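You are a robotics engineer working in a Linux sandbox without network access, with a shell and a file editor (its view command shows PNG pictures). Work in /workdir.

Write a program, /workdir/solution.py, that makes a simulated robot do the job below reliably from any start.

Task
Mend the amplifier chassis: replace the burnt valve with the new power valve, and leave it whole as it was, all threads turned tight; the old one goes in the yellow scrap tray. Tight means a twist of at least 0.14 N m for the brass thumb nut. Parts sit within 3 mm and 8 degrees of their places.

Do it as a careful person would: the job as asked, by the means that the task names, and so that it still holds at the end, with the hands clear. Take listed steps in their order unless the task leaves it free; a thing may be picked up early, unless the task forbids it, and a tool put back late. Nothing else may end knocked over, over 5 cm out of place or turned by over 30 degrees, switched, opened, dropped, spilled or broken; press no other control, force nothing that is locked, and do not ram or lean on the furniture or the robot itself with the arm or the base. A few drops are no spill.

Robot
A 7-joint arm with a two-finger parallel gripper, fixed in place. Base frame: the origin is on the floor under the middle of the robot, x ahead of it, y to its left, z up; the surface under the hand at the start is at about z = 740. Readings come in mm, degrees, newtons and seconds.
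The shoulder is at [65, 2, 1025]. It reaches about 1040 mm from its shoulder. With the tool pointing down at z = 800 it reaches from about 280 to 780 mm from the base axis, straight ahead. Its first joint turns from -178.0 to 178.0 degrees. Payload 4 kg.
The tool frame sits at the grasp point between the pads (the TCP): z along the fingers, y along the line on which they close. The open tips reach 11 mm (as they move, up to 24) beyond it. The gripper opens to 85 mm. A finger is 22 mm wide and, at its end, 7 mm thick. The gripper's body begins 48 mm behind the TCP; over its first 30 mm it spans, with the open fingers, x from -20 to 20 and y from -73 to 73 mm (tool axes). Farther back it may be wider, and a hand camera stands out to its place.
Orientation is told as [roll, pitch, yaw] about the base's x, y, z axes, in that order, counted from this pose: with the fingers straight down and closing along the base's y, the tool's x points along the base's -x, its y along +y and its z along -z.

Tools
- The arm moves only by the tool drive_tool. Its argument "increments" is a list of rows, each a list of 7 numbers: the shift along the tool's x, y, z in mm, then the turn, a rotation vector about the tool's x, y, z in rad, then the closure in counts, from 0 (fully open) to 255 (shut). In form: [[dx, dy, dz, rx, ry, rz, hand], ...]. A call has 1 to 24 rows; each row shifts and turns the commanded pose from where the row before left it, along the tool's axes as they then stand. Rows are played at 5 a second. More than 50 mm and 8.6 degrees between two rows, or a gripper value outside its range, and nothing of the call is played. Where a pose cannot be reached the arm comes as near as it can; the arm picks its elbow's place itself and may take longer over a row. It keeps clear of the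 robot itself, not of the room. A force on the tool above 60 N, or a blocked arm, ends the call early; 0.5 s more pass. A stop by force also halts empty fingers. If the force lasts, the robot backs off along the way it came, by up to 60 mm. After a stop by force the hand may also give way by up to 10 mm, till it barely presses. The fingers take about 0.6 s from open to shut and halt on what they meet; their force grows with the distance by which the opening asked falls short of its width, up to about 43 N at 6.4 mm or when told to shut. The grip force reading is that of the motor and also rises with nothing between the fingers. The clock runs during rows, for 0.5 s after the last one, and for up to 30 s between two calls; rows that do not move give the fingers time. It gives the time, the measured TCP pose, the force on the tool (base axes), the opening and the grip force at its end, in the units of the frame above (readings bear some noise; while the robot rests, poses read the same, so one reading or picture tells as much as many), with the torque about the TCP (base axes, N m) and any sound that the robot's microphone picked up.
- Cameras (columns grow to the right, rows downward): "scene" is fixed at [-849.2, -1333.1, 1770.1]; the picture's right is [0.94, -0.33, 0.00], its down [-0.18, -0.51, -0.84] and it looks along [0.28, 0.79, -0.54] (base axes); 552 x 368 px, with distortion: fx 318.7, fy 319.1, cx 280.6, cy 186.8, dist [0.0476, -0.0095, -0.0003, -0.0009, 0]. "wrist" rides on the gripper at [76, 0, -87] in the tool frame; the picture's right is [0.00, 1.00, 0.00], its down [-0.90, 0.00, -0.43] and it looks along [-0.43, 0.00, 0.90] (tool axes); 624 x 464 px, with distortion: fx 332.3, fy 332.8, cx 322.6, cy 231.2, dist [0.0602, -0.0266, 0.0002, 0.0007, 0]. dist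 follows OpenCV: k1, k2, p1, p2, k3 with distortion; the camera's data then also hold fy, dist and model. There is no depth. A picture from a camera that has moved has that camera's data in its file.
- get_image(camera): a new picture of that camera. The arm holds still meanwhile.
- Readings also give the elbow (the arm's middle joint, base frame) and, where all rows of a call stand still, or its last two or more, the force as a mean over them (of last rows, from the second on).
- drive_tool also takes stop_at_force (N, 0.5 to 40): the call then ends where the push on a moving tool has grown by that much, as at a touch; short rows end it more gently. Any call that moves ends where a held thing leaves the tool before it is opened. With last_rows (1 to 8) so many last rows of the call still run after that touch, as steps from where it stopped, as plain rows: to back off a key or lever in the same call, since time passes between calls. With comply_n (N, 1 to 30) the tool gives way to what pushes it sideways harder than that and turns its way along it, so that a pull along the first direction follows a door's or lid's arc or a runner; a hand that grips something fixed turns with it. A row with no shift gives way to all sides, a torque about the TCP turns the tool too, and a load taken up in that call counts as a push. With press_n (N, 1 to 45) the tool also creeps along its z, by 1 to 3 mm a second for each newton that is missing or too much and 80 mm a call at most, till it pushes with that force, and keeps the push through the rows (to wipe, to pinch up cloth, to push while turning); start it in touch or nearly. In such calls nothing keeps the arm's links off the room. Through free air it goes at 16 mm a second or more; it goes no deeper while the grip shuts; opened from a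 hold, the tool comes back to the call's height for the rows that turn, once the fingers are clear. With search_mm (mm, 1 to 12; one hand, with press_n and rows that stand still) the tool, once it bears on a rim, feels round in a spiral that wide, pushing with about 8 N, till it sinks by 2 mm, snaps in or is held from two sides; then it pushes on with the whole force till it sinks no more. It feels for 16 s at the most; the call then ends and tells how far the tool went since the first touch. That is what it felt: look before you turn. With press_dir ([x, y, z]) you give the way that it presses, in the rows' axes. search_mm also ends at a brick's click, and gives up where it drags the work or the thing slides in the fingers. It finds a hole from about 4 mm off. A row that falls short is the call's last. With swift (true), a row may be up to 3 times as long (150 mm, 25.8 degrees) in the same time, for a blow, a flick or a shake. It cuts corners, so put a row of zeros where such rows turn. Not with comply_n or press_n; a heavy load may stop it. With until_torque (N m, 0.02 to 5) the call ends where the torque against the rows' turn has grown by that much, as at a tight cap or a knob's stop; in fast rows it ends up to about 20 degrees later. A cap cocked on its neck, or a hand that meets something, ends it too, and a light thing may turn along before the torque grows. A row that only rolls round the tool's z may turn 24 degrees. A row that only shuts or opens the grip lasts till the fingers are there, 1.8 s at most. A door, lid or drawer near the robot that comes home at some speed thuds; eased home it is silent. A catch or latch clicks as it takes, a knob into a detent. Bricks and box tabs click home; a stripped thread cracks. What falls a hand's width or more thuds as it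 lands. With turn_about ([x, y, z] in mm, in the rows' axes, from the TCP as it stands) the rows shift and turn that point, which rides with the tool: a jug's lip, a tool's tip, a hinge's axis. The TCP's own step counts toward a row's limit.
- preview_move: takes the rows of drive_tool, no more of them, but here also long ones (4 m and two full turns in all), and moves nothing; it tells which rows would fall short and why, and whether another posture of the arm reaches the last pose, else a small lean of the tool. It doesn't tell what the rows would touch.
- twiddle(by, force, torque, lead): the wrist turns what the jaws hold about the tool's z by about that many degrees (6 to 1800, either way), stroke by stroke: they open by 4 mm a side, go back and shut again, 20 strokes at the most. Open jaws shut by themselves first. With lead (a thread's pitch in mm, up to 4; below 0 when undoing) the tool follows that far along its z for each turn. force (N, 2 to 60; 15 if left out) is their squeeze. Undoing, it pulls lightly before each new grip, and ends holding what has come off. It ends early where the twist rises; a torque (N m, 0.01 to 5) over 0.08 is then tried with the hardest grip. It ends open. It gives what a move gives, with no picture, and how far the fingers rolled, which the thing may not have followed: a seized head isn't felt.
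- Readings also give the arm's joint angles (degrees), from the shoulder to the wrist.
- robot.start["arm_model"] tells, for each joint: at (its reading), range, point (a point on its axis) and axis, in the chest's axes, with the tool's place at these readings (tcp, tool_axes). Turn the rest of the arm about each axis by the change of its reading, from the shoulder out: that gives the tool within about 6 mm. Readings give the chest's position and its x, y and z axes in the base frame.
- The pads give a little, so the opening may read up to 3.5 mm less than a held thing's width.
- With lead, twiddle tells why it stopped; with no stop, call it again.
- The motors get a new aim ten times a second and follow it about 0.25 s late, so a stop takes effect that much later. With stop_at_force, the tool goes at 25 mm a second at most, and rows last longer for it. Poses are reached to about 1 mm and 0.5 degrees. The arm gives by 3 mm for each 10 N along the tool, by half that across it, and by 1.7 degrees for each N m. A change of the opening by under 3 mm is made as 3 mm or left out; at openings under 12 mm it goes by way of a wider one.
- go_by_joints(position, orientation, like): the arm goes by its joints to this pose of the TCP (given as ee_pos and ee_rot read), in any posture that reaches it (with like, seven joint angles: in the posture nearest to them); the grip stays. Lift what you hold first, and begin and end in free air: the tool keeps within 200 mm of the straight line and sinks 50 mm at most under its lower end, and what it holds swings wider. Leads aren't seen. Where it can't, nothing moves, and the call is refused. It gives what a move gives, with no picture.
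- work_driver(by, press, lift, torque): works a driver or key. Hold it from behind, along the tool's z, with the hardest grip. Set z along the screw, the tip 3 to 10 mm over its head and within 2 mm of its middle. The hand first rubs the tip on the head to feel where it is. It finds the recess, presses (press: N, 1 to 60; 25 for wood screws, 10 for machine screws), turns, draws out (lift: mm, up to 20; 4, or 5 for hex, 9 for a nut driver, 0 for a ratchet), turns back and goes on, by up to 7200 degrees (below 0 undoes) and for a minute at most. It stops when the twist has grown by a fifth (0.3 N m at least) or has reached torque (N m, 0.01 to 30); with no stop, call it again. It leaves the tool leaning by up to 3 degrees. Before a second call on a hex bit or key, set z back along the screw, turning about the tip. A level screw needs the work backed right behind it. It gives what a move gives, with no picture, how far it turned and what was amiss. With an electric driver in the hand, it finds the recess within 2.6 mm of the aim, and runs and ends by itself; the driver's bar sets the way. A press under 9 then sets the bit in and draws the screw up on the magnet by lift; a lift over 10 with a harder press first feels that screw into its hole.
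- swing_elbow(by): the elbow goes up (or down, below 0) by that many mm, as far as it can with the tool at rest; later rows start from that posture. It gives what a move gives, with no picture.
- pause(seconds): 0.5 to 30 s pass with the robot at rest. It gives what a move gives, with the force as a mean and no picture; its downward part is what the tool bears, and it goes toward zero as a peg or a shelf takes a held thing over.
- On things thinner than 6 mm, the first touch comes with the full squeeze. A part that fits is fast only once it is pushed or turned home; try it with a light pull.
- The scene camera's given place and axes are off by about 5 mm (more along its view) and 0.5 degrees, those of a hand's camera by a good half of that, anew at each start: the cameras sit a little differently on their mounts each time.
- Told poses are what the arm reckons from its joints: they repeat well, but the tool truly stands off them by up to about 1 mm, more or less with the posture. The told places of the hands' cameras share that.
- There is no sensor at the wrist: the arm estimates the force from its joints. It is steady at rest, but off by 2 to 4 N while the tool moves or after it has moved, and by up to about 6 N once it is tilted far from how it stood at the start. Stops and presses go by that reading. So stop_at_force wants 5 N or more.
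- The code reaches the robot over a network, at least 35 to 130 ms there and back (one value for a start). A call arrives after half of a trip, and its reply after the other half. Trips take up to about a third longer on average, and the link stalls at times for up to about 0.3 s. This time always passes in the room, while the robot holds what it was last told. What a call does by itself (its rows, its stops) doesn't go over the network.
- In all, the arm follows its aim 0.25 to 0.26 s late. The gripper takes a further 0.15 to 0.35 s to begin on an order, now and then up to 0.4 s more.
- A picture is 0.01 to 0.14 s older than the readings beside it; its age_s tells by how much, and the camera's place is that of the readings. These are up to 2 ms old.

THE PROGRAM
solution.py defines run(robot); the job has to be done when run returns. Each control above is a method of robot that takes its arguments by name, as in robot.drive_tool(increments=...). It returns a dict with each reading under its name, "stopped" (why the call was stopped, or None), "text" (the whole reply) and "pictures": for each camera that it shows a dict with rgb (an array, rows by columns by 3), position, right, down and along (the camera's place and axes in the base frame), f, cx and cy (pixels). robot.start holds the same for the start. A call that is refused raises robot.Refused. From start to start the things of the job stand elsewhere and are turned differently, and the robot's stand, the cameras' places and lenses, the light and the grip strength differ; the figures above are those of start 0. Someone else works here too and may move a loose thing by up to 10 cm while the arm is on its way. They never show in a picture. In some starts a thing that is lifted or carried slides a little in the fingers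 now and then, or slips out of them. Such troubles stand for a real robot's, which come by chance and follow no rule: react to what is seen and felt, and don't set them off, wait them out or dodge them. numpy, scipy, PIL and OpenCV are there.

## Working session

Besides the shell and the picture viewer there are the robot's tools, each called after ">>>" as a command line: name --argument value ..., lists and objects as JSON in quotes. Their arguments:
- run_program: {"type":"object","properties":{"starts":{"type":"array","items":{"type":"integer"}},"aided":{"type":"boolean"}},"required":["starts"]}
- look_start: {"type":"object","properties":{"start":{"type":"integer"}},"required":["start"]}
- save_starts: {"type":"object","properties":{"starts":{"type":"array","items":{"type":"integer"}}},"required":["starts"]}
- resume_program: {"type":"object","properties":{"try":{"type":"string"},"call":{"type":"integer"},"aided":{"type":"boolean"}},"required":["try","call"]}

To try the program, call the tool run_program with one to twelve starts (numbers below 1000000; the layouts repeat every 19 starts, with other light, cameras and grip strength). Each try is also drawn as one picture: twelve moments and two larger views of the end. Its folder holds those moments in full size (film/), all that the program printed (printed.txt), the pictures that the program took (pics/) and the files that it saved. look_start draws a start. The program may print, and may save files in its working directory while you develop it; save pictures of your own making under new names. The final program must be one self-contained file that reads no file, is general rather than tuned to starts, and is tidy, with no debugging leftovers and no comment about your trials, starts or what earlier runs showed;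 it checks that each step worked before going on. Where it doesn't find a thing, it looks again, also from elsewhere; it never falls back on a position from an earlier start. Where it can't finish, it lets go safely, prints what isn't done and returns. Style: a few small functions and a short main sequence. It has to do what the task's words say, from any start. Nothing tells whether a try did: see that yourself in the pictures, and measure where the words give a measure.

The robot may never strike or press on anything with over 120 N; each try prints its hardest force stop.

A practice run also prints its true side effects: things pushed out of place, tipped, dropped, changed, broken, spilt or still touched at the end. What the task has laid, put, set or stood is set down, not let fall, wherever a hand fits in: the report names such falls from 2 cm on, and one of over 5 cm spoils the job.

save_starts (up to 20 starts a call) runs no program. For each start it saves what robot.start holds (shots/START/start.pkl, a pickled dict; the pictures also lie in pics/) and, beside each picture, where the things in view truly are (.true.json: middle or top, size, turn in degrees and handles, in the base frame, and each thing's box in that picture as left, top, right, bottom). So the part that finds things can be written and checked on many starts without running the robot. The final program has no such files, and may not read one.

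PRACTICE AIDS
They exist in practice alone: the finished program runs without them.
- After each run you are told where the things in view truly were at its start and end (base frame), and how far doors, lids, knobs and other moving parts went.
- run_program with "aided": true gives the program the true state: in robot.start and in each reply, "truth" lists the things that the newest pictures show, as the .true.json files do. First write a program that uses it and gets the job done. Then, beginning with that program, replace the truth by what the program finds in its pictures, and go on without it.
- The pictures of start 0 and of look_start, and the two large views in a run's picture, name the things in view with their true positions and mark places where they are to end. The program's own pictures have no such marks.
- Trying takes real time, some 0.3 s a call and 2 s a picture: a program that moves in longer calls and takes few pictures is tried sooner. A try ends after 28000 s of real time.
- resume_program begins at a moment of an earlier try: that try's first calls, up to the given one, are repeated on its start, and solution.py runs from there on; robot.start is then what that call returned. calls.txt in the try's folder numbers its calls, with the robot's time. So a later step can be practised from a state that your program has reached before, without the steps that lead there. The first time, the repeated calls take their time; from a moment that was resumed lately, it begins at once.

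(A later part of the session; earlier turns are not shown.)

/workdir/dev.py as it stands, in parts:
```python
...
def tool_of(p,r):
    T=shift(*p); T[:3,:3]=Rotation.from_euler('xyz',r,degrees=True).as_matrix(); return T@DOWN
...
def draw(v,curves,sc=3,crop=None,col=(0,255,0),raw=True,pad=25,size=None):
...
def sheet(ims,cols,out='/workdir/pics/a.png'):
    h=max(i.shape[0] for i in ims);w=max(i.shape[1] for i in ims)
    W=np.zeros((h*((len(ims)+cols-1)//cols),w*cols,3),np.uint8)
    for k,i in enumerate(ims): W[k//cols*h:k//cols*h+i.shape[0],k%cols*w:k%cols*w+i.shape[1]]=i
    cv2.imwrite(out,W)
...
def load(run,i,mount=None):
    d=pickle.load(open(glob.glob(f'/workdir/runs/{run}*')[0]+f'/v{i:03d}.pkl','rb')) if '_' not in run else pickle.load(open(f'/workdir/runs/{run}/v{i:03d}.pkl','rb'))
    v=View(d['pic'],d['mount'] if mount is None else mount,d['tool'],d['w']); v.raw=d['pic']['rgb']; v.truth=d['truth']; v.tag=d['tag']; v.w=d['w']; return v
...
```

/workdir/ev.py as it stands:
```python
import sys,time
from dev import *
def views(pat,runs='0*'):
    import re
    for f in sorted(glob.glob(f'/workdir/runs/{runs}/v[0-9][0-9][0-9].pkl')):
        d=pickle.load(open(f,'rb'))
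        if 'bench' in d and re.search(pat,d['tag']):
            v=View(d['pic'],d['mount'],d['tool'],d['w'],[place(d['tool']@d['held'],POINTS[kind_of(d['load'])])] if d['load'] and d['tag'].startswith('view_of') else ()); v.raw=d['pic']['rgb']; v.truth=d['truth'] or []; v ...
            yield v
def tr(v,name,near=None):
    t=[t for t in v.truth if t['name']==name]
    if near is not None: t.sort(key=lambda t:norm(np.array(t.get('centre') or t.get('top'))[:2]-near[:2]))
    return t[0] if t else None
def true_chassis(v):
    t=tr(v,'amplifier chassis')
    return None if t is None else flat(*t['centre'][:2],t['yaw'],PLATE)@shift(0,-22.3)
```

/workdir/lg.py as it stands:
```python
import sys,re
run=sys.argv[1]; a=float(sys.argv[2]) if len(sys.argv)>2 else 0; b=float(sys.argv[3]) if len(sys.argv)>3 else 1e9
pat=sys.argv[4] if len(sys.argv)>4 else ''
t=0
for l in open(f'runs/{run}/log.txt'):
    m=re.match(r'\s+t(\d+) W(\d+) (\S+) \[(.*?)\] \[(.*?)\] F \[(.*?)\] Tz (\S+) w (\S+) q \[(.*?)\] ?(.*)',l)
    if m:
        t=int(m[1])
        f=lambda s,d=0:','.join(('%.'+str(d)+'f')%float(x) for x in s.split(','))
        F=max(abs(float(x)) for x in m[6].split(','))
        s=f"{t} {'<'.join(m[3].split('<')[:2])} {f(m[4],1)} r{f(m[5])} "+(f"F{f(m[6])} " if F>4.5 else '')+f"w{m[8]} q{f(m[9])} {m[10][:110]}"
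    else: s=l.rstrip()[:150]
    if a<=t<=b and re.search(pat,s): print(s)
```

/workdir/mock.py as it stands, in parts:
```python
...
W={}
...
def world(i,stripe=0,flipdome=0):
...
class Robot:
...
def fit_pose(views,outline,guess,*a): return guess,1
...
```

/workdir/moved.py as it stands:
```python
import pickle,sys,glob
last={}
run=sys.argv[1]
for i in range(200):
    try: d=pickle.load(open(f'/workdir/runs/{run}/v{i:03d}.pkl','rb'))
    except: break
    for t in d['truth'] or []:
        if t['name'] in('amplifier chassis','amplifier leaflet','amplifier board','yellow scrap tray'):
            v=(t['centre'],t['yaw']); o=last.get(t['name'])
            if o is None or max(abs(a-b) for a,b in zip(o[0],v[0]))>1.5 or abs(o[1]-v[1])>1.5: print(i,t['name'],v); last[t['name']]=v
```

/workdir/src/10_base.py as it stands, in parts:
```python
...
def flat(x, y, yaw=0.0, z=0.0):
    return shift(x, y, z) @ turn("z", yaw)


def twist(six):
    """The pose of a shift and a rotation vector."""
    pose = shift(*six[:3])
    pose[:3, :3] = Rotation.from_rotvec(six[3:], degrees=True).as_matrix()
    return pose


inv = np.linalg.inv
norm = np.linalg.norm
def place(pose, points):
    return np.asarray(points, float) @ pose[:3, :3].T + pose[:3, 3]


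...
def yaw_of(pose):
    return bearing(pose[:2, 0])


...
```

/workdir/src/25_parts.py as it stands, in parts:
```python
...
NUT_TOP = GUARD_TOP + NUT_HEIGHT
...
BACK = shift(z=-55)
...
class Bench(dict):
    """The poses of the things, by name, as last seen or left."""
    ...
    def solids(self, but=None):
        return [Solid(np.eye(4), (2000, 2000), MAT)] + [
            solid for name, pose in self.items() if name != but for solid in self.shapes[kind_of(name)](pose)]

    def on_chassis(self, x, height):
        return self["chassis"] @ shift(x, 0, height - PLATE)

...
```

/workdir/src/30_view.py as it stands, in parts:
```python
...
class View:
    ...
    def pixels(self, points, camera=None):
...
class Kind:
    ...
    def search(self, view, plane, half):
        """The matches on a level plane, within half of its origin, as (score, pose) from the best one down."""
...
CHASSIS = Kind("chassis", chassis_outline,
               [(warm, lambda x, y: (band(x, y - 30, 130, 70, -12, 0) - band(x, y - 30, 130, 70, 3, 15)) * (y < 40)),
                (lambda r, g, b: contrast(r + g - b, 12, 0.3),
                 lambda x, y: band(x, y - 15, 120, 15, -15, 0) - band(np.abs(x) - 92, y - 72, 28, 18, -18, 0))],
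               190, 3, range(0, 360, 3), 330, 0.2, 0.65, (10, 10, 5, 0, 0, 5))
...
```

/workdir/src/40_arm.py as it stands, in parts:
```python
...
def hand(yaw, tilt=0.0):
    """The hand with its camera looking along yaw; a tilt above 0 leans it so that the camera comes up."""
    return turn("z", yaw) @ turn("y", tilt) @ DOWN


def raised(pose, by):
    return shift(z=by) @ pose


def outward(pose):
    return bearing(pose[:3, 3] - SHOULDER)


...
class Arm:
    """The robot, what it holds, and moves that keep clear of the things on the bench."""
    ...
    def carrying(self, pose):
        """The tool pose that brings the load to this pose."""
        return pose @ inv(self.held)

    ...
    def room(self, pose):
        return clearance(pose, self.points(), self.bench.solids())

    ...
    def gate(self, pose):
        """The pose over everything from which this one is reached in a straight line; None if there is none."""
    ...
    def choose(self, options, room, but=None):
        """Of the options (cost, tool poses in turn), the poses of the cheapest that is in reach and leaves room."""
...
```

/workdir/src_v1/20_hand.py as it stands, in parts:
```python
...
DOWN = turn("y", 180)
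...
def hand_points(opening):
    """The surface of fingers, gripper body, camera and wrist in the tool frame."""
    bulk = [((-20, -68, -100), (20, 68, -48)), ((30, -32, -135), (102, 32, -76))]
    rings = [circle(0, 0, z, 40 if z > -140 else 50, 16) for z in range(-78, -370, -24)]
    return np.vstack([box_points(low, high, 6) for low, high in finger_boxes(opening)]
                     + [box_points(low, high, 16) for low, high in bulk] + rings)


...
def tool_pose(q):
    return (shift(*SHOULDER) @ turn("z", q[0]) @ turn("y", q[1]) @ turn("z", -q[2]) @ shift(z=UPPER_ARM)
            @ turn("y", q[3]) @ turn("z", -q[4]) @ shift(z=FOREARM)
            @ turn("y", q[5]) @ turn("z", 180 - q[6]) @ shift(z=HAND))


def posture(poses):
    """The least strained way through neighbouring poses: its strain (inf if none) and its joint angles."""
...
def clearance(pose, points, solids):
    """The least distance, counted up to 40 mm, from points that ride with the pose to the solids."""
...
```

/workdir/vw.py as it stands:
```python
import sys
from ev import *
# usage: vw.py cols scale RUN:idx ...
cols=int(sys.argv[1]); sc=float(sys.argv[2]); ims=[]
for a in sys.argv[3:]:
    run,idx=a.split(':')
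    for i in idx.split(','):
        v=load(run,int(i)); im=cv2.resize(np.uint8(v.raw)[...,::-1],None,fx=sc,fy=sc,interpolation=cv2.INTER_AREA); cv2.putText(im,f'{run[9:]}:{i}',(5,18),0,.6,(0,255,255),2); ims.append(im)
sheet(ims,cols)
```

```bash
cd /workdir && python3 lg.py 020_start121 0 9999 | tail -40 | cut -c1-190; echo; python3 lg.py 020_start118 0 9999 'look' | tail -32
```

```text
485 move<lift 155.8,-527.8,800.6 r0,-0,47 w46.0 q-80,45,0,85,0,48,-53 
486 move<go_up 155.7,-527.4,959.3 r0,-0,47 w46.0 q-79,34,0,74,0,71,-52 
488 move<travel 297.2,-505.9,958.7 r0,-0,69 w46.0 q-67,38,-5,68,3,74,-48 
489 move<travel 297.8,-505.8,947.2 r0,-0,70 w46.0 q-67,38,-5,69,3,72,-47 
  [look 33] check_load<fit_guard
492 move<settle 296.7,-506.0,927.9 r0,2,70 w46.0 q-67,38,-5,73,5,66,-49 
492 by_joints<settle 296.8,-505.9,927.7 r0,2,70 w46.0 q-66,38,-4,73,4,66,-48 
495 move<touch_down 297.3,-506.0,909.6 r0,2,70 w46.0 q-66,39,-4,75,4,64,-48 stopped in row 12: the force on the tool changed by as much as was asked; the commanded pose now lies on the r
506 press<lower 297.9,-506.4,907.0 r1,2,71 w46.0 q-65,40,-2,74,3,64,-47 the tool went since the first touch: [0.7, -0.1, -0.7] | stopped in row 8: it sank and bears again, or is held
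507 by_joints<press 297.8,-506.4,907.1 r1,2,71 w46.0 q-65,40,-2,74,3,64,-47 
509 grip<release 297.8,-506.4,907.2 r1,2,71 w55.6 q-65,40,-2,74,3,64,-47 
510 move<draw_back 299.2,-504.5,962.1 r1,2,71 w55.6 q-64,37,-2,69,3,72,-46 
512 move<travel 370.8,-290.7,955.5 r-0,18,75 w55.6 q-31,17,0,106,21,53,-87 
514 move<travel 370.6,-290.9,836.7 r0,18,75 w55.6 q-29,30,2,115,29,33,-98 
  [look 34] view_of<find<find_loose<fit_nut
515 grip<plan_grasp 370.7,-291.0,837.2 r0,18,75 w34.4 q-29,29,2,115,29,33,-98 
518 move<travel 361.1,-334.8,830.5 r-0,-0,27 w34.4 q-48,34,0,103,0,42,-105 
  [look 35] reach_for<take<fit_nut
519 move<settle 359.6,-335.7,814.5 r-0,-0,27 w34.4 q-48,36,0,104,0,39,-104 
520 by_joints<settle 359.5,-335.8,814.8 r-0,-0,27 w34.4 q-47,35,1,104,-1,39,-103 
522 move<reach_for 359.8,-334.9,776.0 r-0,-0,27 w34.4 q-47,40,1,105,-2,33,-102 
523 grip<take 359.7,-334.9,776.1 r-0,-0,27 w21.6 q-47,40,1,105,-2,33,-102 
525 move<lift 360.3,-335.2,801.5 r-0,-0,27 w21.6 q-46,37,2,104,-2,37,-102 
527 move<go_up 360.5,-335.0,959.7 r-0,-0,27 w21.6 q-46,23,2,93,-1,63,-103 
539 by_joints<swing 322.7,-441.4,964.4 r-0,-0,-119 w21.6 q-60,31,-1,79,1,69,119 
  [look 36] check_load<fit_nut
541 move<travel 252.6,-518.8,1028.7 r0,17,-165 w21.6 q-77,34,4,63,-20,83,98 
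  [look 37] view_of<find<find_chassis
545 move<travel 322.5,-441.0,964.9 r-0,-0,-119 w20.4 q-60,31,-1,79,1,69,119 
  [look 38] check_load<fit_nut
548 move<travel 252.4,-519.3,1029.6 r0,18,-165 w20.4 q-77,35,3,63,-19,84,98 
  [look 39] view_of<find<find_chassis
  [look 40] view_of<find<find_chassis
564 by_joints<swing 373.7,-320.8,959.0 r-0,-0,-93 w20.4 q-47,23,-2,93,1,63,131 
566 move<travel 373.8,-321.4,805.8 r-0,-0,-93 w20.4 q-46,37,-1,104,1,38,131 
569 move<put_down 373.9,-321.0,774.7 r-0,-0,-93 w20.4 q-46,40,-1,105,2,34,130 stopped in row 9: the force on the tool changed by as much as was asked; the commanded pose now lies on the ro
570 grip<release 373.9,-321.0,774.7 r-0,-0,-93 w29.2 q-46,40,-1,105,2,34,130 
571 move<draw_back 374.5,-321.0,829.8 r-0,-0,-93 w29.2 q-47,34,-2,103,2,42,130 
573 move<go_up 374.8,-320.7,957.4 r-0,-0,-93 w29.2 q-47,23,-3,93,1,63,130 
574 move<hands_clear 374.5,-320.6,997.4 r-0,-0,-93 w29.2 q-48,21,-3,88,1,69,130 

  [look 15] check_load<scrap_burnt_valve
  [look 16] view_of<find<find_loose<scrap_burnt_valve
  [look 17] view_of<find<find_loose<is_scrapped
  [look 18] view_of<find<find_loose<is_scrapped
  [look 19] view_of<find<find_loose<is_scrapped
  [look 20] view_of<find_standing_spare<find_spare<ready_spare
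  [look 21] reach_for<take<fit_spare
  [look 22] check_load<check_stripe<plug_in<fit_spare
  [look 23] check_load<check_stripe<plug_in<fit_spare
  [look 24] check_load<check_stripe<plug_in<fit_spare
  [look 25] check_load<check_stripe<plug_in<fit_spare
  [look 26] check_load<check_stripe<plug_in<fit_spare
  [look 27] check_load<check_stripe<plug_in<plug_in
  [look 28] check_load<plug_in<plug_in<fit_spare
  [look 29] view_of<straighten<fit_spare
  [look 30] view_of<straighten<fit_spare
  [look 31] view_of<find<find_loose<fit_guard
  [look 32] reach_for<take<fit_guard
  [look 33] view_of<find<find_chassis
  [look 34] view_of<find<find_loose<fit_guard
  [look 35] view_of<find<find_loose<fit_guard
  [look 36] reach_for<take<fit_guard
  [look 37] check_load<fit_guard
  [look 38] view_of<find<find_loose<fit_nut
  [look 39] reach_for<take<fit_nut
  [look 40] check_load<fit_nut
  [look 41] view_of<find<find_chassis
  [look 42] check_load<fit_nut
  [look 43] view_of<find<find_chassis
  [look 44] check_load<fit_nut
  [look 45] view_of<find<find_chassis
  [look 46] check_load<fit_nut
```

```bash
cd /workdir && grep -E "spin|twiddle|reach_for" runs/020_start126/log.txt | sed -n 1,60p | cut -c1-230 | awk '{print}' | sed -e 's/ q \[[^]]*\]//' | head -60
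```

```text
    t64 W64 grip<plan_grasp<reach_for [562.3, 357.4, 879.1] [-0.1, 17.6, 119.8] F [1.5, -0.1, -0.2] Tz -0.09 w 36.3 
    t79 W73 move<travel<reach_for [590.5, 225.3, 802.4] [0.2, 57.0, -86.5] F [-0.1, -0.4, 0.2] Tz -0.06 w 36.3 
  [look 11] reach_for<take<ready_spare
    t80 W76 move<settle<reach_for [590.0, 240.0, 794.4] [0.2, 57.0, -86.4] F [0.0, -1.2, 0.3] Tz -0.02 w 36.3 
    t81 W76 by_joints<settle<reach_for [590.0, 239.9, 794.1] [0.2, 57.0, -86.4] F [-0.1, -1.4, 0.0] Tz -0.05 w 36.3 
    t83 W77 move<reach_for<take [587.4, 271.4, 773.1] [0.1, 57.0, -86.5] F [3.0, -3.5, 0.6] Tz 0.4 w 36.3 
    t147 W136 grip<plan_grasp<reach_for [568.0, 279.6, 912.5] [-0.1, -22.6, 149.9] F [-0.1, -2.9, 0.3] Tz -0.12 w 33.1 
    t150 W138 move<travel<reach_for [249.8, 512.1, 973.8] [0.1, 0.3, 129.6] F [1.3, 1.9, -1.2] Tz -0.02 w 33.1 
  [look 17] reach_for<remove_nut
    t151 W140 move<settle<reach_for [249.6, 511.3, 957.3] [0.1, 0.2, 129.6] F [1.5, -0.2, 0.6] Tz 0.01 w 33.1 
    t152 W141 by_joints<settle<reach_for [249.6, 511.2, 957.6] [0.1, 0.2, 129.6] F [1.6, -0.2, 0.7] Tz 0.01 w 33.1 
    t154 W142 move<reach_for<remove_nut [250.0, 510.7, 918.8] [0.1, 0.2, 129.6] F [-0.9, -2.0, -1.4] Tz 0.1 w 33.1 
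    t163 W151 spin<remove_nut [249.5, 510.6, 919.6] [0.1, -0.1, 129.3] F [1.1, -1.7, 1.3] Tz 0.05 w 33.6 
    t171 W160 spin<remove_nut [249.5, 511.0, 920.7] [0.0, -0.1, 129.5] F [1.1, -1.2, -0.1] Tz -0.01 w 34.0 
    t179 W170 spin<remove_nut [249.4, 511.4, 921.0] [0.1, -0.1, 129.4] F [1.1, -1.9, 0.2] Tz -0.02 w 34.5 
    t187 W179 spin<remove_nut [249.7, 511.1, 922.2] [-0.1, 0.3, 129.3] F [0.9, 1.0, -0.4] Tz 0.06 w 34.5 
    t195 W187 spin<remove_nut [248.9, 511.3, 923.1] [-0.2, 0.1, 129.6] F [0.5, -1.2, 0.1] Tz 0.05 w 33.6 
    t203 W196 spin<remove_nut [249.9, 511.3, 923.0] [0.1, 0.2, 129.6] F [1.5, -2.8, -0.9] Tz 0.08 w 33.6 
    t211 W204 spin<remove_nut [249.8, 511.2, 923.9] [-0.3, 0.1, 129.4] F [1.2, -0.4, -2.8] Tz 0.01 w 34.5 
    t219 W213 spin<remove_nut [249.5, 510.7, 924.8] [-0.2, -0.1, 129.3] F [1.1, -0.1, -0.1] Tz 0.15 w 34.5 
    t240 W236 twiddle<<genexpr><remove_nut [248.6, 510.9, 931.2] [-0.1, -0.1, 79.8] F [1.8, -3.1, -2.9] Tz -0.16 w 21.2 fingers rolled: -330.0 | strokes: 2 | stopped: it has come off its thread and
    t269 W270 grip<plan_grasp<reach_for [347.9, 277.0, 830.9] [0.0, 0.0, -16.3] F [0.1, -2.8, -1.5] Tz 0.0 w 34.0 
  [look 18] reach_for<remove_nut
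    t284 W278 move<settle<reach_for [332.5, 398.3, 957.0] [0.0, 0.1, 115.9] F [2.4, -1.6, -1.4] Tz 0.07 w 34.0 
    t285 W279 by_joints<settle<reach_for [332.4, 398.4, 957.5] [-0.1, 0.1, 115.9] F [2.7, -1.6, -1.2] Tz 0.06 w 34.0 
    t287 W279 move<reach_for<remove_nut [332.6, 398.8, 919.0] [-0.1, 0.1, 115.9] F [1.3, -0.4, 0.1] Tz 0.07 w 34.0 
    t296 W289 spin<remove_nut [332.8, 398.5, 920.0] [-0.1, 0.1, 115.6] F [2.6, -0.5, -2.1] Tz -0.02 w 34.5 
    t304 W297 spin<remove_nut [332.8, 398.6, 921.3] [-0.2, 0.1, 115.5] F [1.9, -0.3, 0.5] Tz -0.04 w 34.5 
    t312 W305 spin<remove_nut [332.9, 398.3, 921.2] [0.1, 0.0, 115.5] F [1.1, 0.0, -1.2] Tz 0.04 w 34.0 
    t319 W313 spin<remove_nut [333.2, 398.7, 922.6] [-0.4, 0.0, 115.5] F [3.2, -0.2, -0.3] Tz 0.05 w 34.5 
    t327 W320 spin<remove_nut [333.0, 398.4, 923.1] [-0.1, -0.2, 115.6] F [0.8, -0.5, -0.4] Tz -0.05 w 34.5 
    t335 W327 spin<remove_nut [333.0, 398.4, 924.3] [0.0, -0.1, 115.6] F [1.0, 0.4, -0.9] Tz -0.1 w 33.6 
    t343 W334 spin<remove_nut [333.5, 397.8, 923.7] [-0.3, 0.1, 115.6] F [0.1, 0.0, -1.4] Tz -0.03 w 34.5 
    t350 W341 spin<remove_nut [333.3, 398.5, 924.9] [-0.3, -0.2, 115.4] F [1.4, 0.9, 0.3] Tz 0.04 w 34.5 
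    t394 W380 twiddle<<genexpr><remove_nut [332.2, 397.5, 925.6] [0.2, 0.1, -37.5] F [2.6, -0.1, 0.0] Tz -0.01 w 32.9 fingers rolled: -338.0 | strokes: 5 | stopped: it turns too hard, or the strokes
    t467 W483 twiddle<<genexpr><remove_nut [332.4, 397.6, 926.8] [0.5, -0.1, -25.9] F [2.1, -3.5, 0.2] Tz 0.08 w 32.9 fingers rolled: -372.0 | strokes: 9
    t530 W545 twiddle<<genexpr><remove_nut [331.9, 397.8, 928.4] [0.8, 0.1, -39.0] F [1.5, -2.4, -1.3] Tz 0.0 w 32.9 fingers rolled: -348.0 | strokes: 8
    t599 W608 twiddle<<genexpr><remove_nut [332.6, 396.6, 929.2] [0.8, 0.7, -67.7] F [0.8, -1.2, 0.2] Tz 0.01 w 33.6 fingers rolled: -316.0 | strokes: 9 | stopped: it turns too hard, or the strokes 
    t664 W672 twiddle<<genexpr><remove_nut [332.2, 397.3, 931.1] [1.0, 0.1, -24.9] F [1.7, -1.6, -1.4] Tz -0.07 w 32.9 fingers rolled: -400.0 | strokes: 8
    t670 W684 grip<plan_grasp<reach_for [303.1, 410.6, 1029.0] [0.1, 17.7, -74.9] F [1.9, -2.7, -1.1] Tz 0.04 w 32.9 
  [look 20] reach_for<remove_nut
    t680 W700 move<settle<reach_for [332.9, 398.4, 962.6] [0.2, -0.2, 115.6] F [2.7, -0.2, 0.9] Tz 0.17 w 32.9 
    t681 W701 by_joints<settle<reach_for [332.9, 398.3, 962.9] [0.1, -0.2, 115.6] F [2.5, -0.3, 0.9] Tz 0.18 w 32.9 
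    t683 W702 move<reach_for<remove_nut [333.2, 398.7, 924.4] [0.2, -0.2, 115.6] F [2.0, -1.2, -2.1] Tz 0.22 w 32.9 
    t703 W722 twiddle<<genexpr><remove_nut [332.6, 398.2, 929.9] [0.1, 0.1, 65.8] F [-0.1, -0.6, -1.7] Tz -0.04 w 20.5 fingers rolled: -311.0 | strokes: 3 | stopped: it has come off its thread and 
    t740 W761 grip<plan_grasp<reach_for [434.1, 331.3, 828.7] [-0.1, 0.1, 133.9] F [0.3, -0.8, -3.7] Tz 0.0 w 59.1 
    t743 W763 move<travel<reach_for [291.5, 455.2, 956.1] [-0.1, 0.2, 126.1] F [1.0, 0.1, -0.3] Tz 0.18 w 59.1 
  [look 21] reach_for<take<remove_guard
    t745 W765 move<settle<reach_for [292.5, 454.6, 939.5] [0.1, 0.0, 126.1] F [1.9, -0.6, 1.4] Tz 0.15 w 59.1 
    t746 W766 by_joints<settle<reach_for [291.5, 455.0, 939.7] [0.0, 0.0, 126.2] F [2.7, -0.4, 0.4] Tz 0.17 w 59.1 
    t748 W767 move<reach_for<take [292.0, 454.5, 901.4] [0.0, 0.0, 126.1] F [1.0, -0.9, 0.0] Tz 0.25 w 59.1 
    t770 W786 grip<plan_grasp<reach_for [409.6, 232.9, 965.4] [-0.3, 17.5, 135.0] F [1.9, 0.5, 0.2] Tz 0.03 w 36.3 
    t779 W791 move<travel<reach_for [337.6, 392.5, 916.0] [0.3, -45.2, 126.1] F [4.1, -2.6, 0.6] Tz 0.15 w 36.3 
  [look 24] reach_for<take<scrap_burnt_valve
    t780 W795 move<settle<reach_for [329.5, 401.9, 903.7] [0.3, -45.1, 126.1] F [3.6, -0.9, 0.7] Tz 0.42 w 36.3 
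    t781 W795 by_joints<settle<reach_for [330.1, 402.8, 904.0] [0.2, -45.1, 126.1] F [2.0, -1.0, 0.5] Tz 0.18 w 36.3 
    t783 W796 move<reach_for<take [313.3, 424.4, 876.4] [0.3, -45.1, 126.2] F [3.5, -2.3, 0.9] Tz 0.07 w 36.3 
    t846 W878 grip<plan_grasp<reach_for [568.8, 279.8, 912.7] [0.1, -22.4, 150.1] F [-0.5, -1.1, 0.3] Tz -0.08 w 36.8 
    t847 W878 move<travel<reach_for [556.1, 294.6, 890.8] [0.1, -20.1, 165.5] F [2.5, -1.2, -0.3] Tz 0.07 w 36.8 
  [look 33] reach_for<take<fit_spare
```

```bash
cd /workdir && python3 vw.py 3 0.7 020_start121:32,33,36,37,39,40 020_start130:43,44,46 && python3 moved.py 020_start121; python3 moved.py 020_start130
```

```text
0 amplifier chassis ([318.0, -514.0, 829.0], -110.0)
2 amplifier board ([263.0, -569.0, 753.0], -133.0)
2 amplifier leaflet ([527.0, -705.0, 873.0], -132.0)
2 yellow scrap tray ([57.0, -681.0, 762.0], -133.0)
0 amplifier chassis ([547.0, -414.0, 829.0], -97.0)
2 amplifier board ([488.0, -502.0, 753.0], -135.0)
2 amplifier leaflet ([749.0, -649.0, 873.0], -129.0)
2 yellow scrap tray ([278.0, -606.0, 762.0], -135.0)
```

View /workdir/pics/a.png

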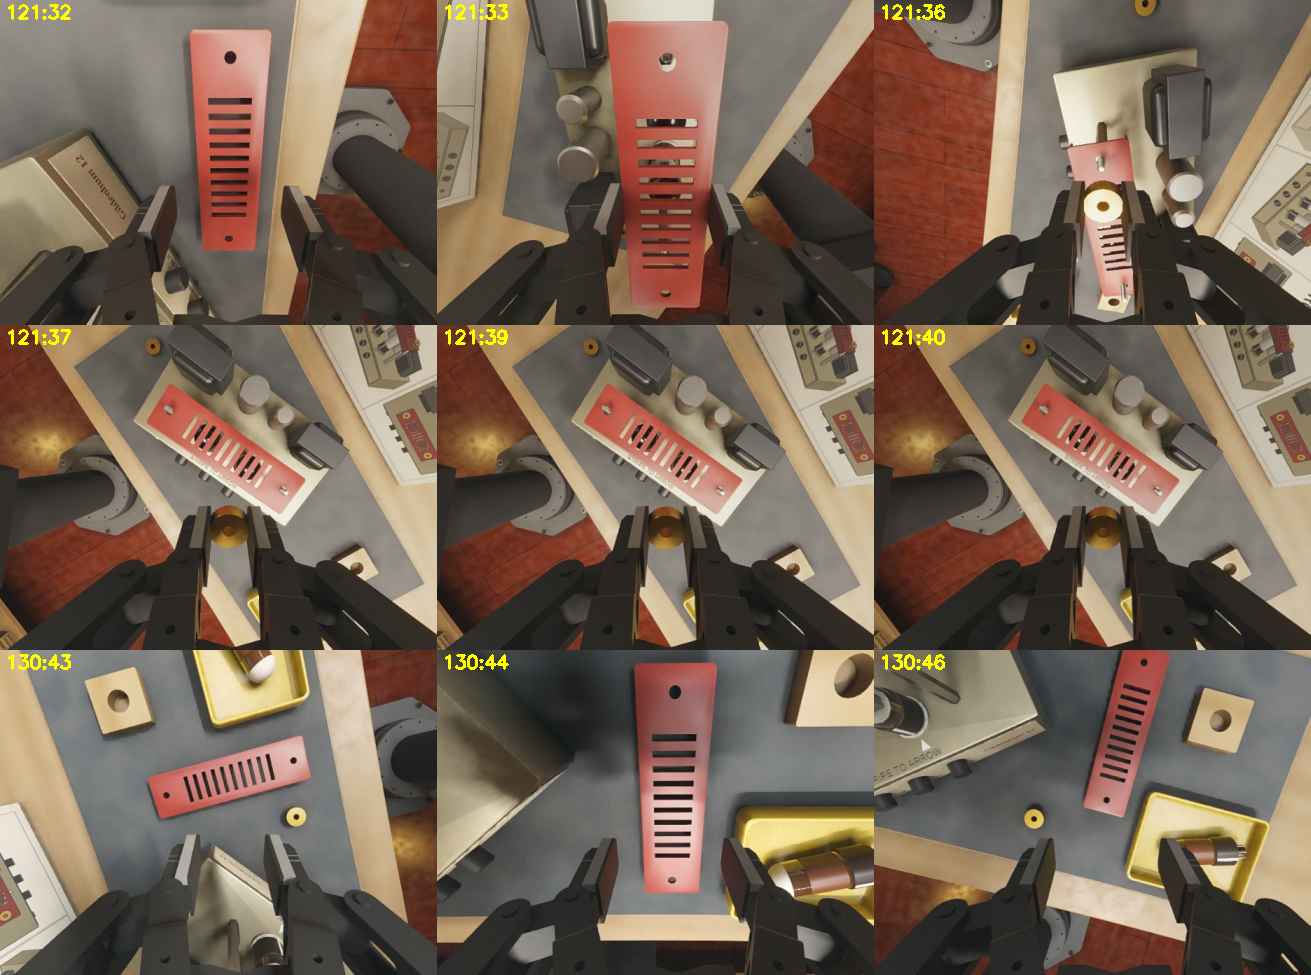

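```bash
cd /workdir && cat > t36.py <<'E'
from ev import *
for v in views('.','020_start121'):
    i=int(v.id[-3:])
    if i>=33:
        c=v.d['bench']['chassis']; t=true_chassis(v)
        print(v.id,v.d['tag'],c[:3,3],round(yaw_of(c),1), None if t is None else (t[:3,3],yaw_of(t)), [(x['name'],x.get('centre'),x.get('tilt')) for x in v.truth if 'guard' in x['name'] or 'nut' in x['name']])
v=load('020_start121',37)
for t in v.truth: print(t)
for i in (37,39,40):
    v=[w for w in views('find_chassis','020_start121') if int(w.id[-3:])==i][0]
    g=v.d['bench']['chassis']
    for s,p in islice(CHASSIS.search(v,g,120),3):
        p2,q=fit_pose([v],chassis_outline,p,CHASSIS.leeway); print(i,round(s,2),p[:3,3],yaw_of(p),'->',p2[:3,3],round(yaw_of(p2),1),round(q,2))
for v in views('guard','020_start130'):
    print(v.id,v.d['tag'],[(x['name'],x.get('centre'),x.get('yaw')) for x in v.truth if 'guard' in x['name']])
E
python3 t36.py; python3 - <<'E'
import sys; sys.path.insert(0,'/workdir')
from ev import *
ims=[]
for run,idx in (('020_start121',(37,)),('020_start116',range(0,60)),):
    for v in views('straighten|find_standing|check_load<scrap',run):
        for t in v.truth:
            if t['name']=='brass thumb nut':
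                c=np.array(t['centre'],float); e=v.camera[:3,3]-c
                el=np.degrees(np.arcsin(e[2]/norm(e))); px=v.pixels(c)
                if el<55 and norm(e)<300 and 30<px[0]<590 and 30<px[1]<430:
                    ims.append(draw(v,[c[None]+[[0,0,0]]],size=300,pad=28))
sheet(ims[:8],4)
E
```

```text
020_start121:033 check_load<fit_guard [ 297.93 -506.8   805.  ] -110.3 (array([ 297.04, -507.37,  805.  ]), np.float64(-110.0)) [('red valve guard', [297.0, -505.0, 924.0], 0), ('brass thumb nut', [416.0, -362.0, 756.0], 0)]
020_start121:034 view_of<find<find_loose<fit_nut [ 297.93 -506.8   805.  ] -110.3 (array([ 297.04, -507.37,  805.  ]), np.float64(-110.0)) [('red valve guard', [297.0, -506.0, 885.0], 0), ('brass thumb nut', [359.0, -335.0, 756.0], 0), ('brass thumb nut', [416.0, -362.0, 756.0], 0)]
020_start121:035 reach_for<take<fit_nut [ 297.93 -506.8   805.  ] -110.3 (array([ 297.04, -507.37,  805.  ]), np.float64(-110.0)) [('red valve guard', [297.0, -506.0, 885.0], 0), ('brass thumb nut', [359.0, -335.0, 756.0], 0), ('brass thumb nut', [416.0, -362.0, 756.0], 0)]
020_start121:036 check_load<fit_nut [ 297.93 -506.8   805.  ] -110.3 (array([ 297.04, -507.37,  805.  ]), np.float64(-110.0)) [('red valve guard', [297.0, -506.0, 885.0], 0), ('brass thumb nut', [322.0, -441.0, 944.0], 1), ('brass thumb nut', [416.0, -362.0, 756.0], 0)]
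020_start121:037 view_of<find<find_chassis [ 297.93 -506.8   805.  ] -110.3 (array([ 297.04, -507.37,  805.  ]), np.float64(-110.0)) [('red valve guard', [297.0, -506.0, 885.0], 0), ('brass thumb nut', [258.0, -517.0, 1010.0], 18), ('brass thumb nut', [416.0, -362.0, 756.0], 0)]
020_start121:038 check_load<fit_nut [ 297.93 -506.8   805.  ] -110.3 (array([ 297.04, -507.37,  805.  ]), np.float64(-110.0)) [('red valve guard', [297.0, -506.0, 885.0], 0), ('brass thumb nut', [322.0, -441.0, 946.0], 0), ('brass thumb nut', [416.0, -362.0, 756.0], 0)]
020_start121:039 view_of<find<find_chassis [ 297.93 -506.8   805.  ] -110.3 (array([ 297.04, -507.37,  805.  ]), np.float64(-110.0)) [('red valve guard', [297.0, -506.0, 885.0], 0), ('brass thumb nut', [257.0, -518.0, 1011.0], 17), ('brass thumb nut', [416.0, -362.0, 756.0], 0)]
020_start121:040 view_of<find<find_chassis [ 297.93 -506.8   805.  ] -110.3 (array([ 297.04, -507.37,  805.  ]), np.float64(-110.0)) [('red valve guard', [297.0, -506.0, 885.0], 0), ('brass thumb nut', [257.0, -517.0, 1012.0], 17), ('brass thumb nut', [416.0, -362.0, 756.0], 0)]
{'name': 'amplifier chassis', 'centre': [318.0, -515.0, 829.0], 'size': [260.0, 155.0, 158.0], 'yaw': -110.0, 'tilt': 0, 'foot_top_z': [750.0, 908.0]}
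{'name': 'red valve guard', 'centre': [297.0, -506.0, 885.0], 'size': [168.0, 46.0, 17.0], 'yaw': -110.0, 'tilt': 0, 'foot_top_z': [876.0, 893.0]}
{'name': 'power valve', 'centre': [306.0, -480.0, 841.0], 'size': [31.0, 31.0, 90.0], 'yaw': -110.0, 'tilt': 0, 'foot_top_z': [796.0, 886.0]}
{'name': 'power valve', 'centre': [287.0, -533.0, 841.0], 'size': [31.0, 31.0, 90.0], 'yaw': -110.0, 'tilt': 1, 'foot_top_z': [796.0, 886.0]}
{'name': 'brass thumb nut', 'centre': [258.0, -517.0, 1010.0], 'size': [22.0, 22.0, 13.0], 'yaw': 27.0, 'tilt': 18, 'foot_top_z': [1000.0, 1020.0]}
{'name': 'brass thumb nut', 'centre': [416.0, -362.0, 756.0], 'size': [22.0, 22.0, 13.0], 'yaw': 54.0, 'tilt': 0, 'foot_top_z': [750.0, 763.0]}
{'name': 'burnt valve', 'centre': [61.0, -679.0, 769.0], 'size': [31.0, 31.0, 90.0], 'yaw': -31.0, 'tilt': 92, 'foot_top_z': [751.0, 788.0]}
{'name': 'yellow scrap tray inside', 'top': [58.0, -681.0, 754.0], 'size': [122.0, 92.0], 'yaw': -133.0}
{'name': 'amplifier board', 'centre': [263.0, -569.0, 753.0], 'size': [610.0, 300.0, 27.0], 'yaw': -133.0, 'tilt': 0, 'foot_top_z': [740.0, 767.0]}
{'name': 'yellow scrap tray', 'centre': [58.0, -681.0, 762.0], 'size': [130.0, 100.0, 24.0], 'yaw': -133.0, 'tilt': 0, 'foot_top_z': [750.0, 774.0]}
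{'name': 'amplifier leaflet', 'centre': [527.0, -705.0, 873.0], 'size': [420.0, 193.0, 265.0], 'yaw': -132.0, 'tilt': 0, 'foot_top_z': [740.0, 1005.0]}
37 0.62 [ 306.37 -509.91  805.  ] -107.269586729207 -> [ 298.54 -507.54  804.53] -110.2 0.91
37 0.36 [ 317.07 -472.29  805.  ] -107.269586729207 -> [ 312.07 -471.13  807.43] -110.2 0.38
37 0.28 [ 292.86 -546.5   805.  ] -107.269586729207 -> [ 285.68 -542.55  804.51] -110.1 0.41
39 0.61 [ 306.37 -509.91  805.  ] -107.269586729207 -> [ 298.25 -507.36  804.51] -110.2 0.91
39 0.35 [ 318.11 -469.48  805.  ] -107.269586729207 -> [ 316.23 -461.28  813.47] -110.2 0.37
39 0.28 [ 349.93 -513.21  805.  ] 132.73041327079298 -> [ 356.53 -517.32  801.09] 128.8 0.29
40 0.61 [ 306.37 -509.91  805.  ] -107.269586729207 -> [ 298.35 -507.61  804.66] -110.2 0.9
40 0.35 [ 318.11 -469.48  805.  ] -107.269586729207 -> [ 316.22 -461.3   812.53] -110.2 0.39
40 0.28 [ 349.93 -513.21  805.  ] 132.73041327079298 -> [ 355.66 -517.34  802.31] 128.2 0.3
020_start130:025 reach_for<take<remove_guard [('red valve guard', [525.0, -412.0, 885.0], -97.0)]
020_start130:043 view_of<find<find_loose<fit_guard [('red valve guard', [396.0, -555.0, 759.0], 135.0)]
020_start130:044 reach_for<take<fit_guard [('red valve guard', [405.0, -571.0, 759.0], 135.0)]
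020_start130:046 view_of<find<find_loose<fit_guard [('red valve guard', [423.0, -599.0, 759.0], 135.0)]
020_start130:047 reach_for<take<fit_guard [('red valve guard', [423.0, -599.0, 759.0], 135.0)]
020_start130:048 check_load<fit_guard [('red valve guard', [526.0, -412.0, 931.0], -97.0)]Traceback (most recent call last):
  File "<stdin>", line 12, in <module>
  File "/workdir/dev.py", line 25, in sheet
    h=max(i.shape[0] for i in ims);w=max(i.shape[1] for i in ims)
ValueError: max() iterable argument is empty
```

View /workdir/pics/a.png

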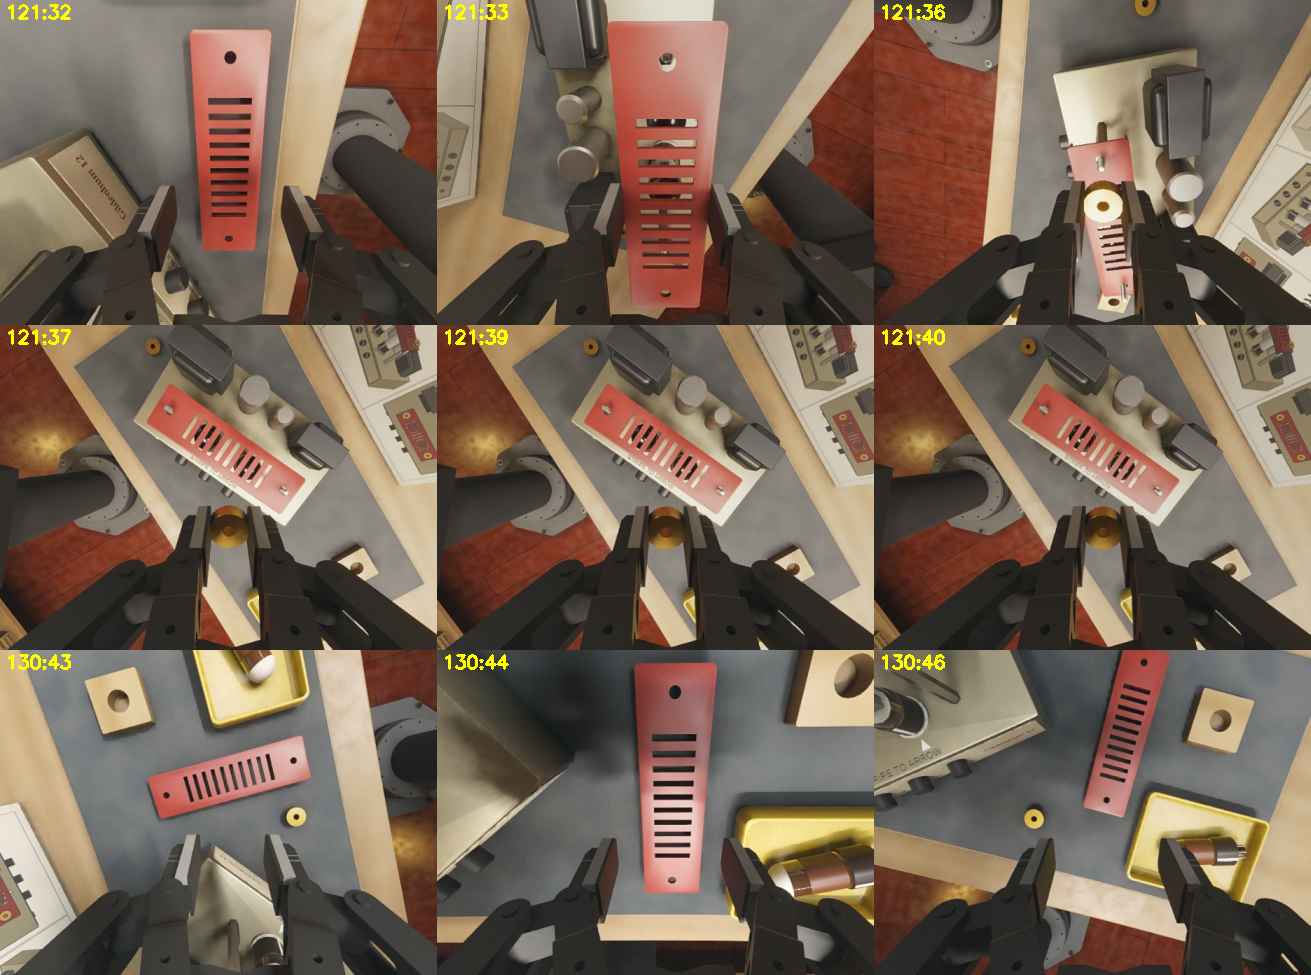

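```bash
cd /workdir && cat > t37.py <<'E'
from ev import *
for i in (36,37,38,39,40):
    d=pickle.load(open(f'runs/020_start121/v{i:03d}.pkl','rb'))
    class Rb: start=dict(ee_pos=d['tool'][:3,3],ee_rot=Rotation.from_matrix((d['tool']@DOWN)[:3,:3]).as_euler('xyz',degrees=True),gripper_width=d['w'],**{'joint angles':[-77,35,3,63,-19,84,98]})
    arm=Arm(Rb,Bench(d['bench'])); arm.load,arm.held=d['load'],d['held']
    stud=arm.bench.on_chassis(-70,NUT_TOP)
    pose=flat(*stud[:2, 3], yaw_of(hand(outward(stud) - 60) @ arm.held), NUT_TOP)
    tool=arm.carrying(pose); poses=[raised(tool,45),tool,tool@BACK]
    print(i,d['w'],d['held'][:3,3],posture(poses)[0],arm.room(poses[0]),arm.gate(poses[0]) is not None,[clearance(p,hand_points(round(d['w'])+9),arm.bench.solids()[1:]) for p in poses],arm.choose([(0,poses)],.5) is not None, list(d['bench']))
E
python3 t37.py; grep -n "Trouble\|check_load" runs/020_start121/printed.txt; tail -12 runs/020_start121/calls.txt | cut -c1-200
```

```text
36 21.6 [-0.25 -0.46 13.1 ] 0.0 30.923292192132443 True [np.float64(34.47770102767984), np.float64(0.5366199682985098), 40.0] True ['board', 'chassis', 'good valve', 'tray', 'block', 'right nut', 'burnt valve', 'new valve', 'guard']
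37 21.6 [-0.25 -0.46 13.1 ] 0.0 30.923292192132443 True [np.float64(34.47770102767984), np.float64(0.5366199682985098), 40.0] True ['board', 'chassis', 'good valve', 'tray', 'block', 'right nut', 'burnt valve', 'new valve', 'guard']
38 20.4 [-0.25 -0.46 13.1 ] 0.0 30.923292192132443 True [np.float64(33.98413898452457), np.float64(0.3673585619739015), 40.0] False ['board', 'chassis', 'good valve', 'tray', 'block', 'right nut', 'burnt valve', 'new valve', 'guard']
39 20.4 [-0.25 -0.46 13.1 ] 0.0 30.923292192132443 True [np.float64(33.98413898452457), np.float64(0.3673585619739015), 40.0] False ['board', 'chassis', 'good valve', 'tray', 'block', 'right nut', 'burnt valve', 'new valve', 'guard']
40 20.4 [-0.25 -0.46 13.1 ] 0.0 30.923292192132443 True [np.float64(33.98413898452457), np.float64(0.3673585619739015), 40.0] False ['board', 'chassis', 'good valve', 'tray', 'block', 'right nut', 'burnt valve', 'new valve', 'guard']
1:Trouble: the left nut is not where it should be.
2:Trouble: the left nut is not where it should be.
3:Trouble: no place for the left nut is in reach.
4:Trouble: no place for the left nut is in reach.
212 545.3 s drive_tool
213 545.4 s get_image
214 547.6 s drive_tool
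215 547.7 s get_image
216 550.1 s get_image
217 564.3 s go_by_joints
218 565.9 s drive_tool
219 568.7 s drive_tool
220 569.9 s drive_tool
221 571.3 s drive_tool
222 572.8 s drive_tool
223 573.8 s drive_tool
```

```bash
cd /workdir && cat > mock2.py <<'E'
"""where loads travel, in board coordinates"""
from mock import *
import mock
P=[]
_d,_g=Robot.drive_tool,Robot.go_by_joints
def rec(tool):
    a=mock.ARM
    if a.load: P.append((a.load,sys._getframe(4).f_code.co_name,*place(inv(W['board']),(tool@a.held)[:3,3])))
def d(s,increments,**o):
    c=s.cmd
    for r in increments:
        c=c@twist(np.r_[r[:3],np.degrees(r[3:6])]); rec(c)
    return _d(s,increments,**o)
def g(s,position,orientation,like):
    n=int(np.abs(s.q-like).max()/4)+1
    for q in np.linspace(s.q,like,n+1)[1:]: rec(tool_pose(q) if n>1 else tool_of(position,orientation))
    return _g(s,position,orientation,like)
Robot.drive_tool,Robot.go_by_joints=d,g
for i in map(int,sys.argv[1:]):
    world(i); r=Robot(i); mock.OUT=[]; P.clear(); run(r); out=[]
    for n in ('new valve','left nut','right nut','guard','burnt valve'):
        p=np.array([x[2:] for x in P if x[0]==n])
        off=(p[:,1]<-130)|(np.abs(p[:,0])>290)
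        out.append(f'{n.split()[0]} n{len(p)} off{off.sum()} ymin{p[:,1].min():.0f} x{np.abs(p[:,0]).max():.0f} z{p[:,2].max():.0f}')
    print(i,' | '.join(out),flush=True)
E
(python3 mock2.py 0 2 4 6 8 10 12 14 16 18 > m1.txt 2>&1 &) ; python3 mock2.py 1 3 5 7 9 11 13 15 17 > m2.txt 2>&1; sleep 45; cat m1.txt m2.txt | grep -v mended; python3 vw.py 3 0.7 020_start121:2 020_start130:2 020_start116:1 020_start118:1 020_start126:1 020_start128:1
```

```text
0 new n104 off0 ymin-58 x205 z208 | left n117 off0 ymin-2 x187 z202 | right n91 off0 ymin-90 x73 z201 | guard n65 off0 ymin-42 x130 z200 | burnt n81 off0 ymin-103 x252 z330
/workdir/mock.py:53: RuntimeWarning: invalid value encountered in arccos
  p=place(inv(W['board']),self.carried[:3,3]); OUT.append(f'put {n.split()[0]}({p[0]:.0f},{p[1]:.0f})t{np.degrees(np.arccos(-self.pose[2,2])):.0f}')
2 new n109 off0 ymin-47 x205 z210 | left n106 off0 ymin-7 x172 z201 | right n55 off0 ymin-70 x100 z201 | guard n63 off0 ymin-35 x108 z200 | burnt n77 off0 ymin-101 x252 z317
4 new n46 off0 ymin31 x205 z197 | left n110 off0 ymin28 x140 z209 | right n70 off0 ymin-90 x120 z201 | guard n59 off0 ymin-90 x43 z200 | burnt n46 off0 ymin-84 x229 z197
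6 new n232 off0 ymin-67 x230 z208 | left n110 off0 ymin-74 x120 z201 | right n55 off0 ymin-110 x140 z201 | guard n95 off0 ymin-69 x243 z369 | burnt n84 off0 ymin-67 x214 z310
8 new n135 off0 ymin-116 x217 z200 | left n101 off0 ymin-90 x241 z323 | right n53 off0 ymin-50 x100 z201 | guard n61 off0 ymin-110 x63 z200 | burnt n76 off0 ymin-89 x253 z198
10 new n46 off0 ymin9 x205 z197 | left n73 off0 ymin-90 x86 z201 | right n69 off0 ymin-70 x100 z201 | guard n63 off0 ymin-13 x220 z200 | burnt n41 off0 ymin-79 x253 z197
12 new n205 off0 ymin-40 x269 z324 | left n98 off0 ymin3 x143 z201 | right n53 off0 ymin-90 x100 z201 | guard n61 off0 ymin-110 x200 z200 | burnt n43 off0 ymin-93 x252 z197
14 new n226 off0 ymin-18 x217 z347 | left n55 off0 ymin-70 x180 z201 | right n100 off0 ymin-25 x180 z327 | guard n105 off0 ymin-12 x240 z200 | burnt n48 off0 ymin-75 x253 z337
16 new n209 off0 ymin-75 x261 z200 | left n103 off0 ymin-90 x145 z201 | right n66 off0 ymin-110 x35 z201 | guard n65 off0 ymin-38 x100 z200 | burnt n49 off0 ymin-71 x252 z197
18 new n154 off29 ymin-21 x572 z324 | left n110 off0 ymin-90 x108 z201 | right n53 off0 ymin-70 x100 z201 | guard n79 off0 ymin-30 x240 z200 | burnt n81 off0 ymin-92 x252 z198
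1 new n156 off0 ymin-59 x232 z204 | left n122 off0 ymin-90 x180 z302 | right n81 off0 ymin-90 x240 z201 | guard n89 off0 ymin-51 x200 z334 | burnt n72 off0 ymin-69 x231 z349
3 new n274 off0 ymin-90 x250 z363 | left n100 off0 ymin-90 x180 z201 | right n63 off0 ymin-90 x240 z201 | guard n91 off0 ymin-13 x240 z337 | burnt n89 off18 ymin-96 x385 z274
5 new n168 off0 ymin-5 x256 z361 | left n71 off0 ymin-90 x100 z201 | right n84 off0 ymin23 x180 z201 | guard n65 off0 ymin-30 x240 z200 | burnt n67 off0 ymin-92 x252 z198
7 new n47 off0 ymin-9 x205 z197 | left n109 off0 ymin-90 x240 z201 | right n102 off0 ymin-30 x260 z201 | guard n61 off0 ymin-110 x69 z200 | burnt n46 off0 ymin-72 x252 z197
9 new n165 off0 ymin-61 x254 z201 | left n111 off0 ymin-90 x260 z201 | right n68 off0 ymin-51 x120 z201 | guard n63 off0 ymin-68 x180 z200 | burnt n70 off0 ymin-86 x252 z333
11 new n208 off0 ymin-90 x205 z352 | left n106 off0 ymin-90 x240 z201 | right n72 off0 ymin-30 x100 z201 | guard n61 off0 ymin-90 x65 z200 | burnt n80 off0 ymin-91 x252 z198
13 new n226 off0 ymin-47 x259 z210 | left n95 off0 ymin-110 x212 z201 | right n52 off0 ymin-110 x80 z201 | guard n83 off0 ymin-42 x143 z203 | burnt n46 off0 ymin-73 x252 z371
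15 new n189 off0 ymin-55 x266 z348 | left n109 off0 ymin-90 x157 z201 | right n80 off0 ymin-50 x58 z201 | guard n63 off0 ymin-30 x107 z200 | burnt n79 off11 ymin-70 x343 z280
17 new n217 off0 ymin-23 x205 z215 | left n54 off0 ymin-90 x240 z201 | right n56 off0 ymin-90 x40 z201 | guard n81 off0 ymin-10 x100 z200 | burnt n81 off0 ymin-93 x252 z319
```

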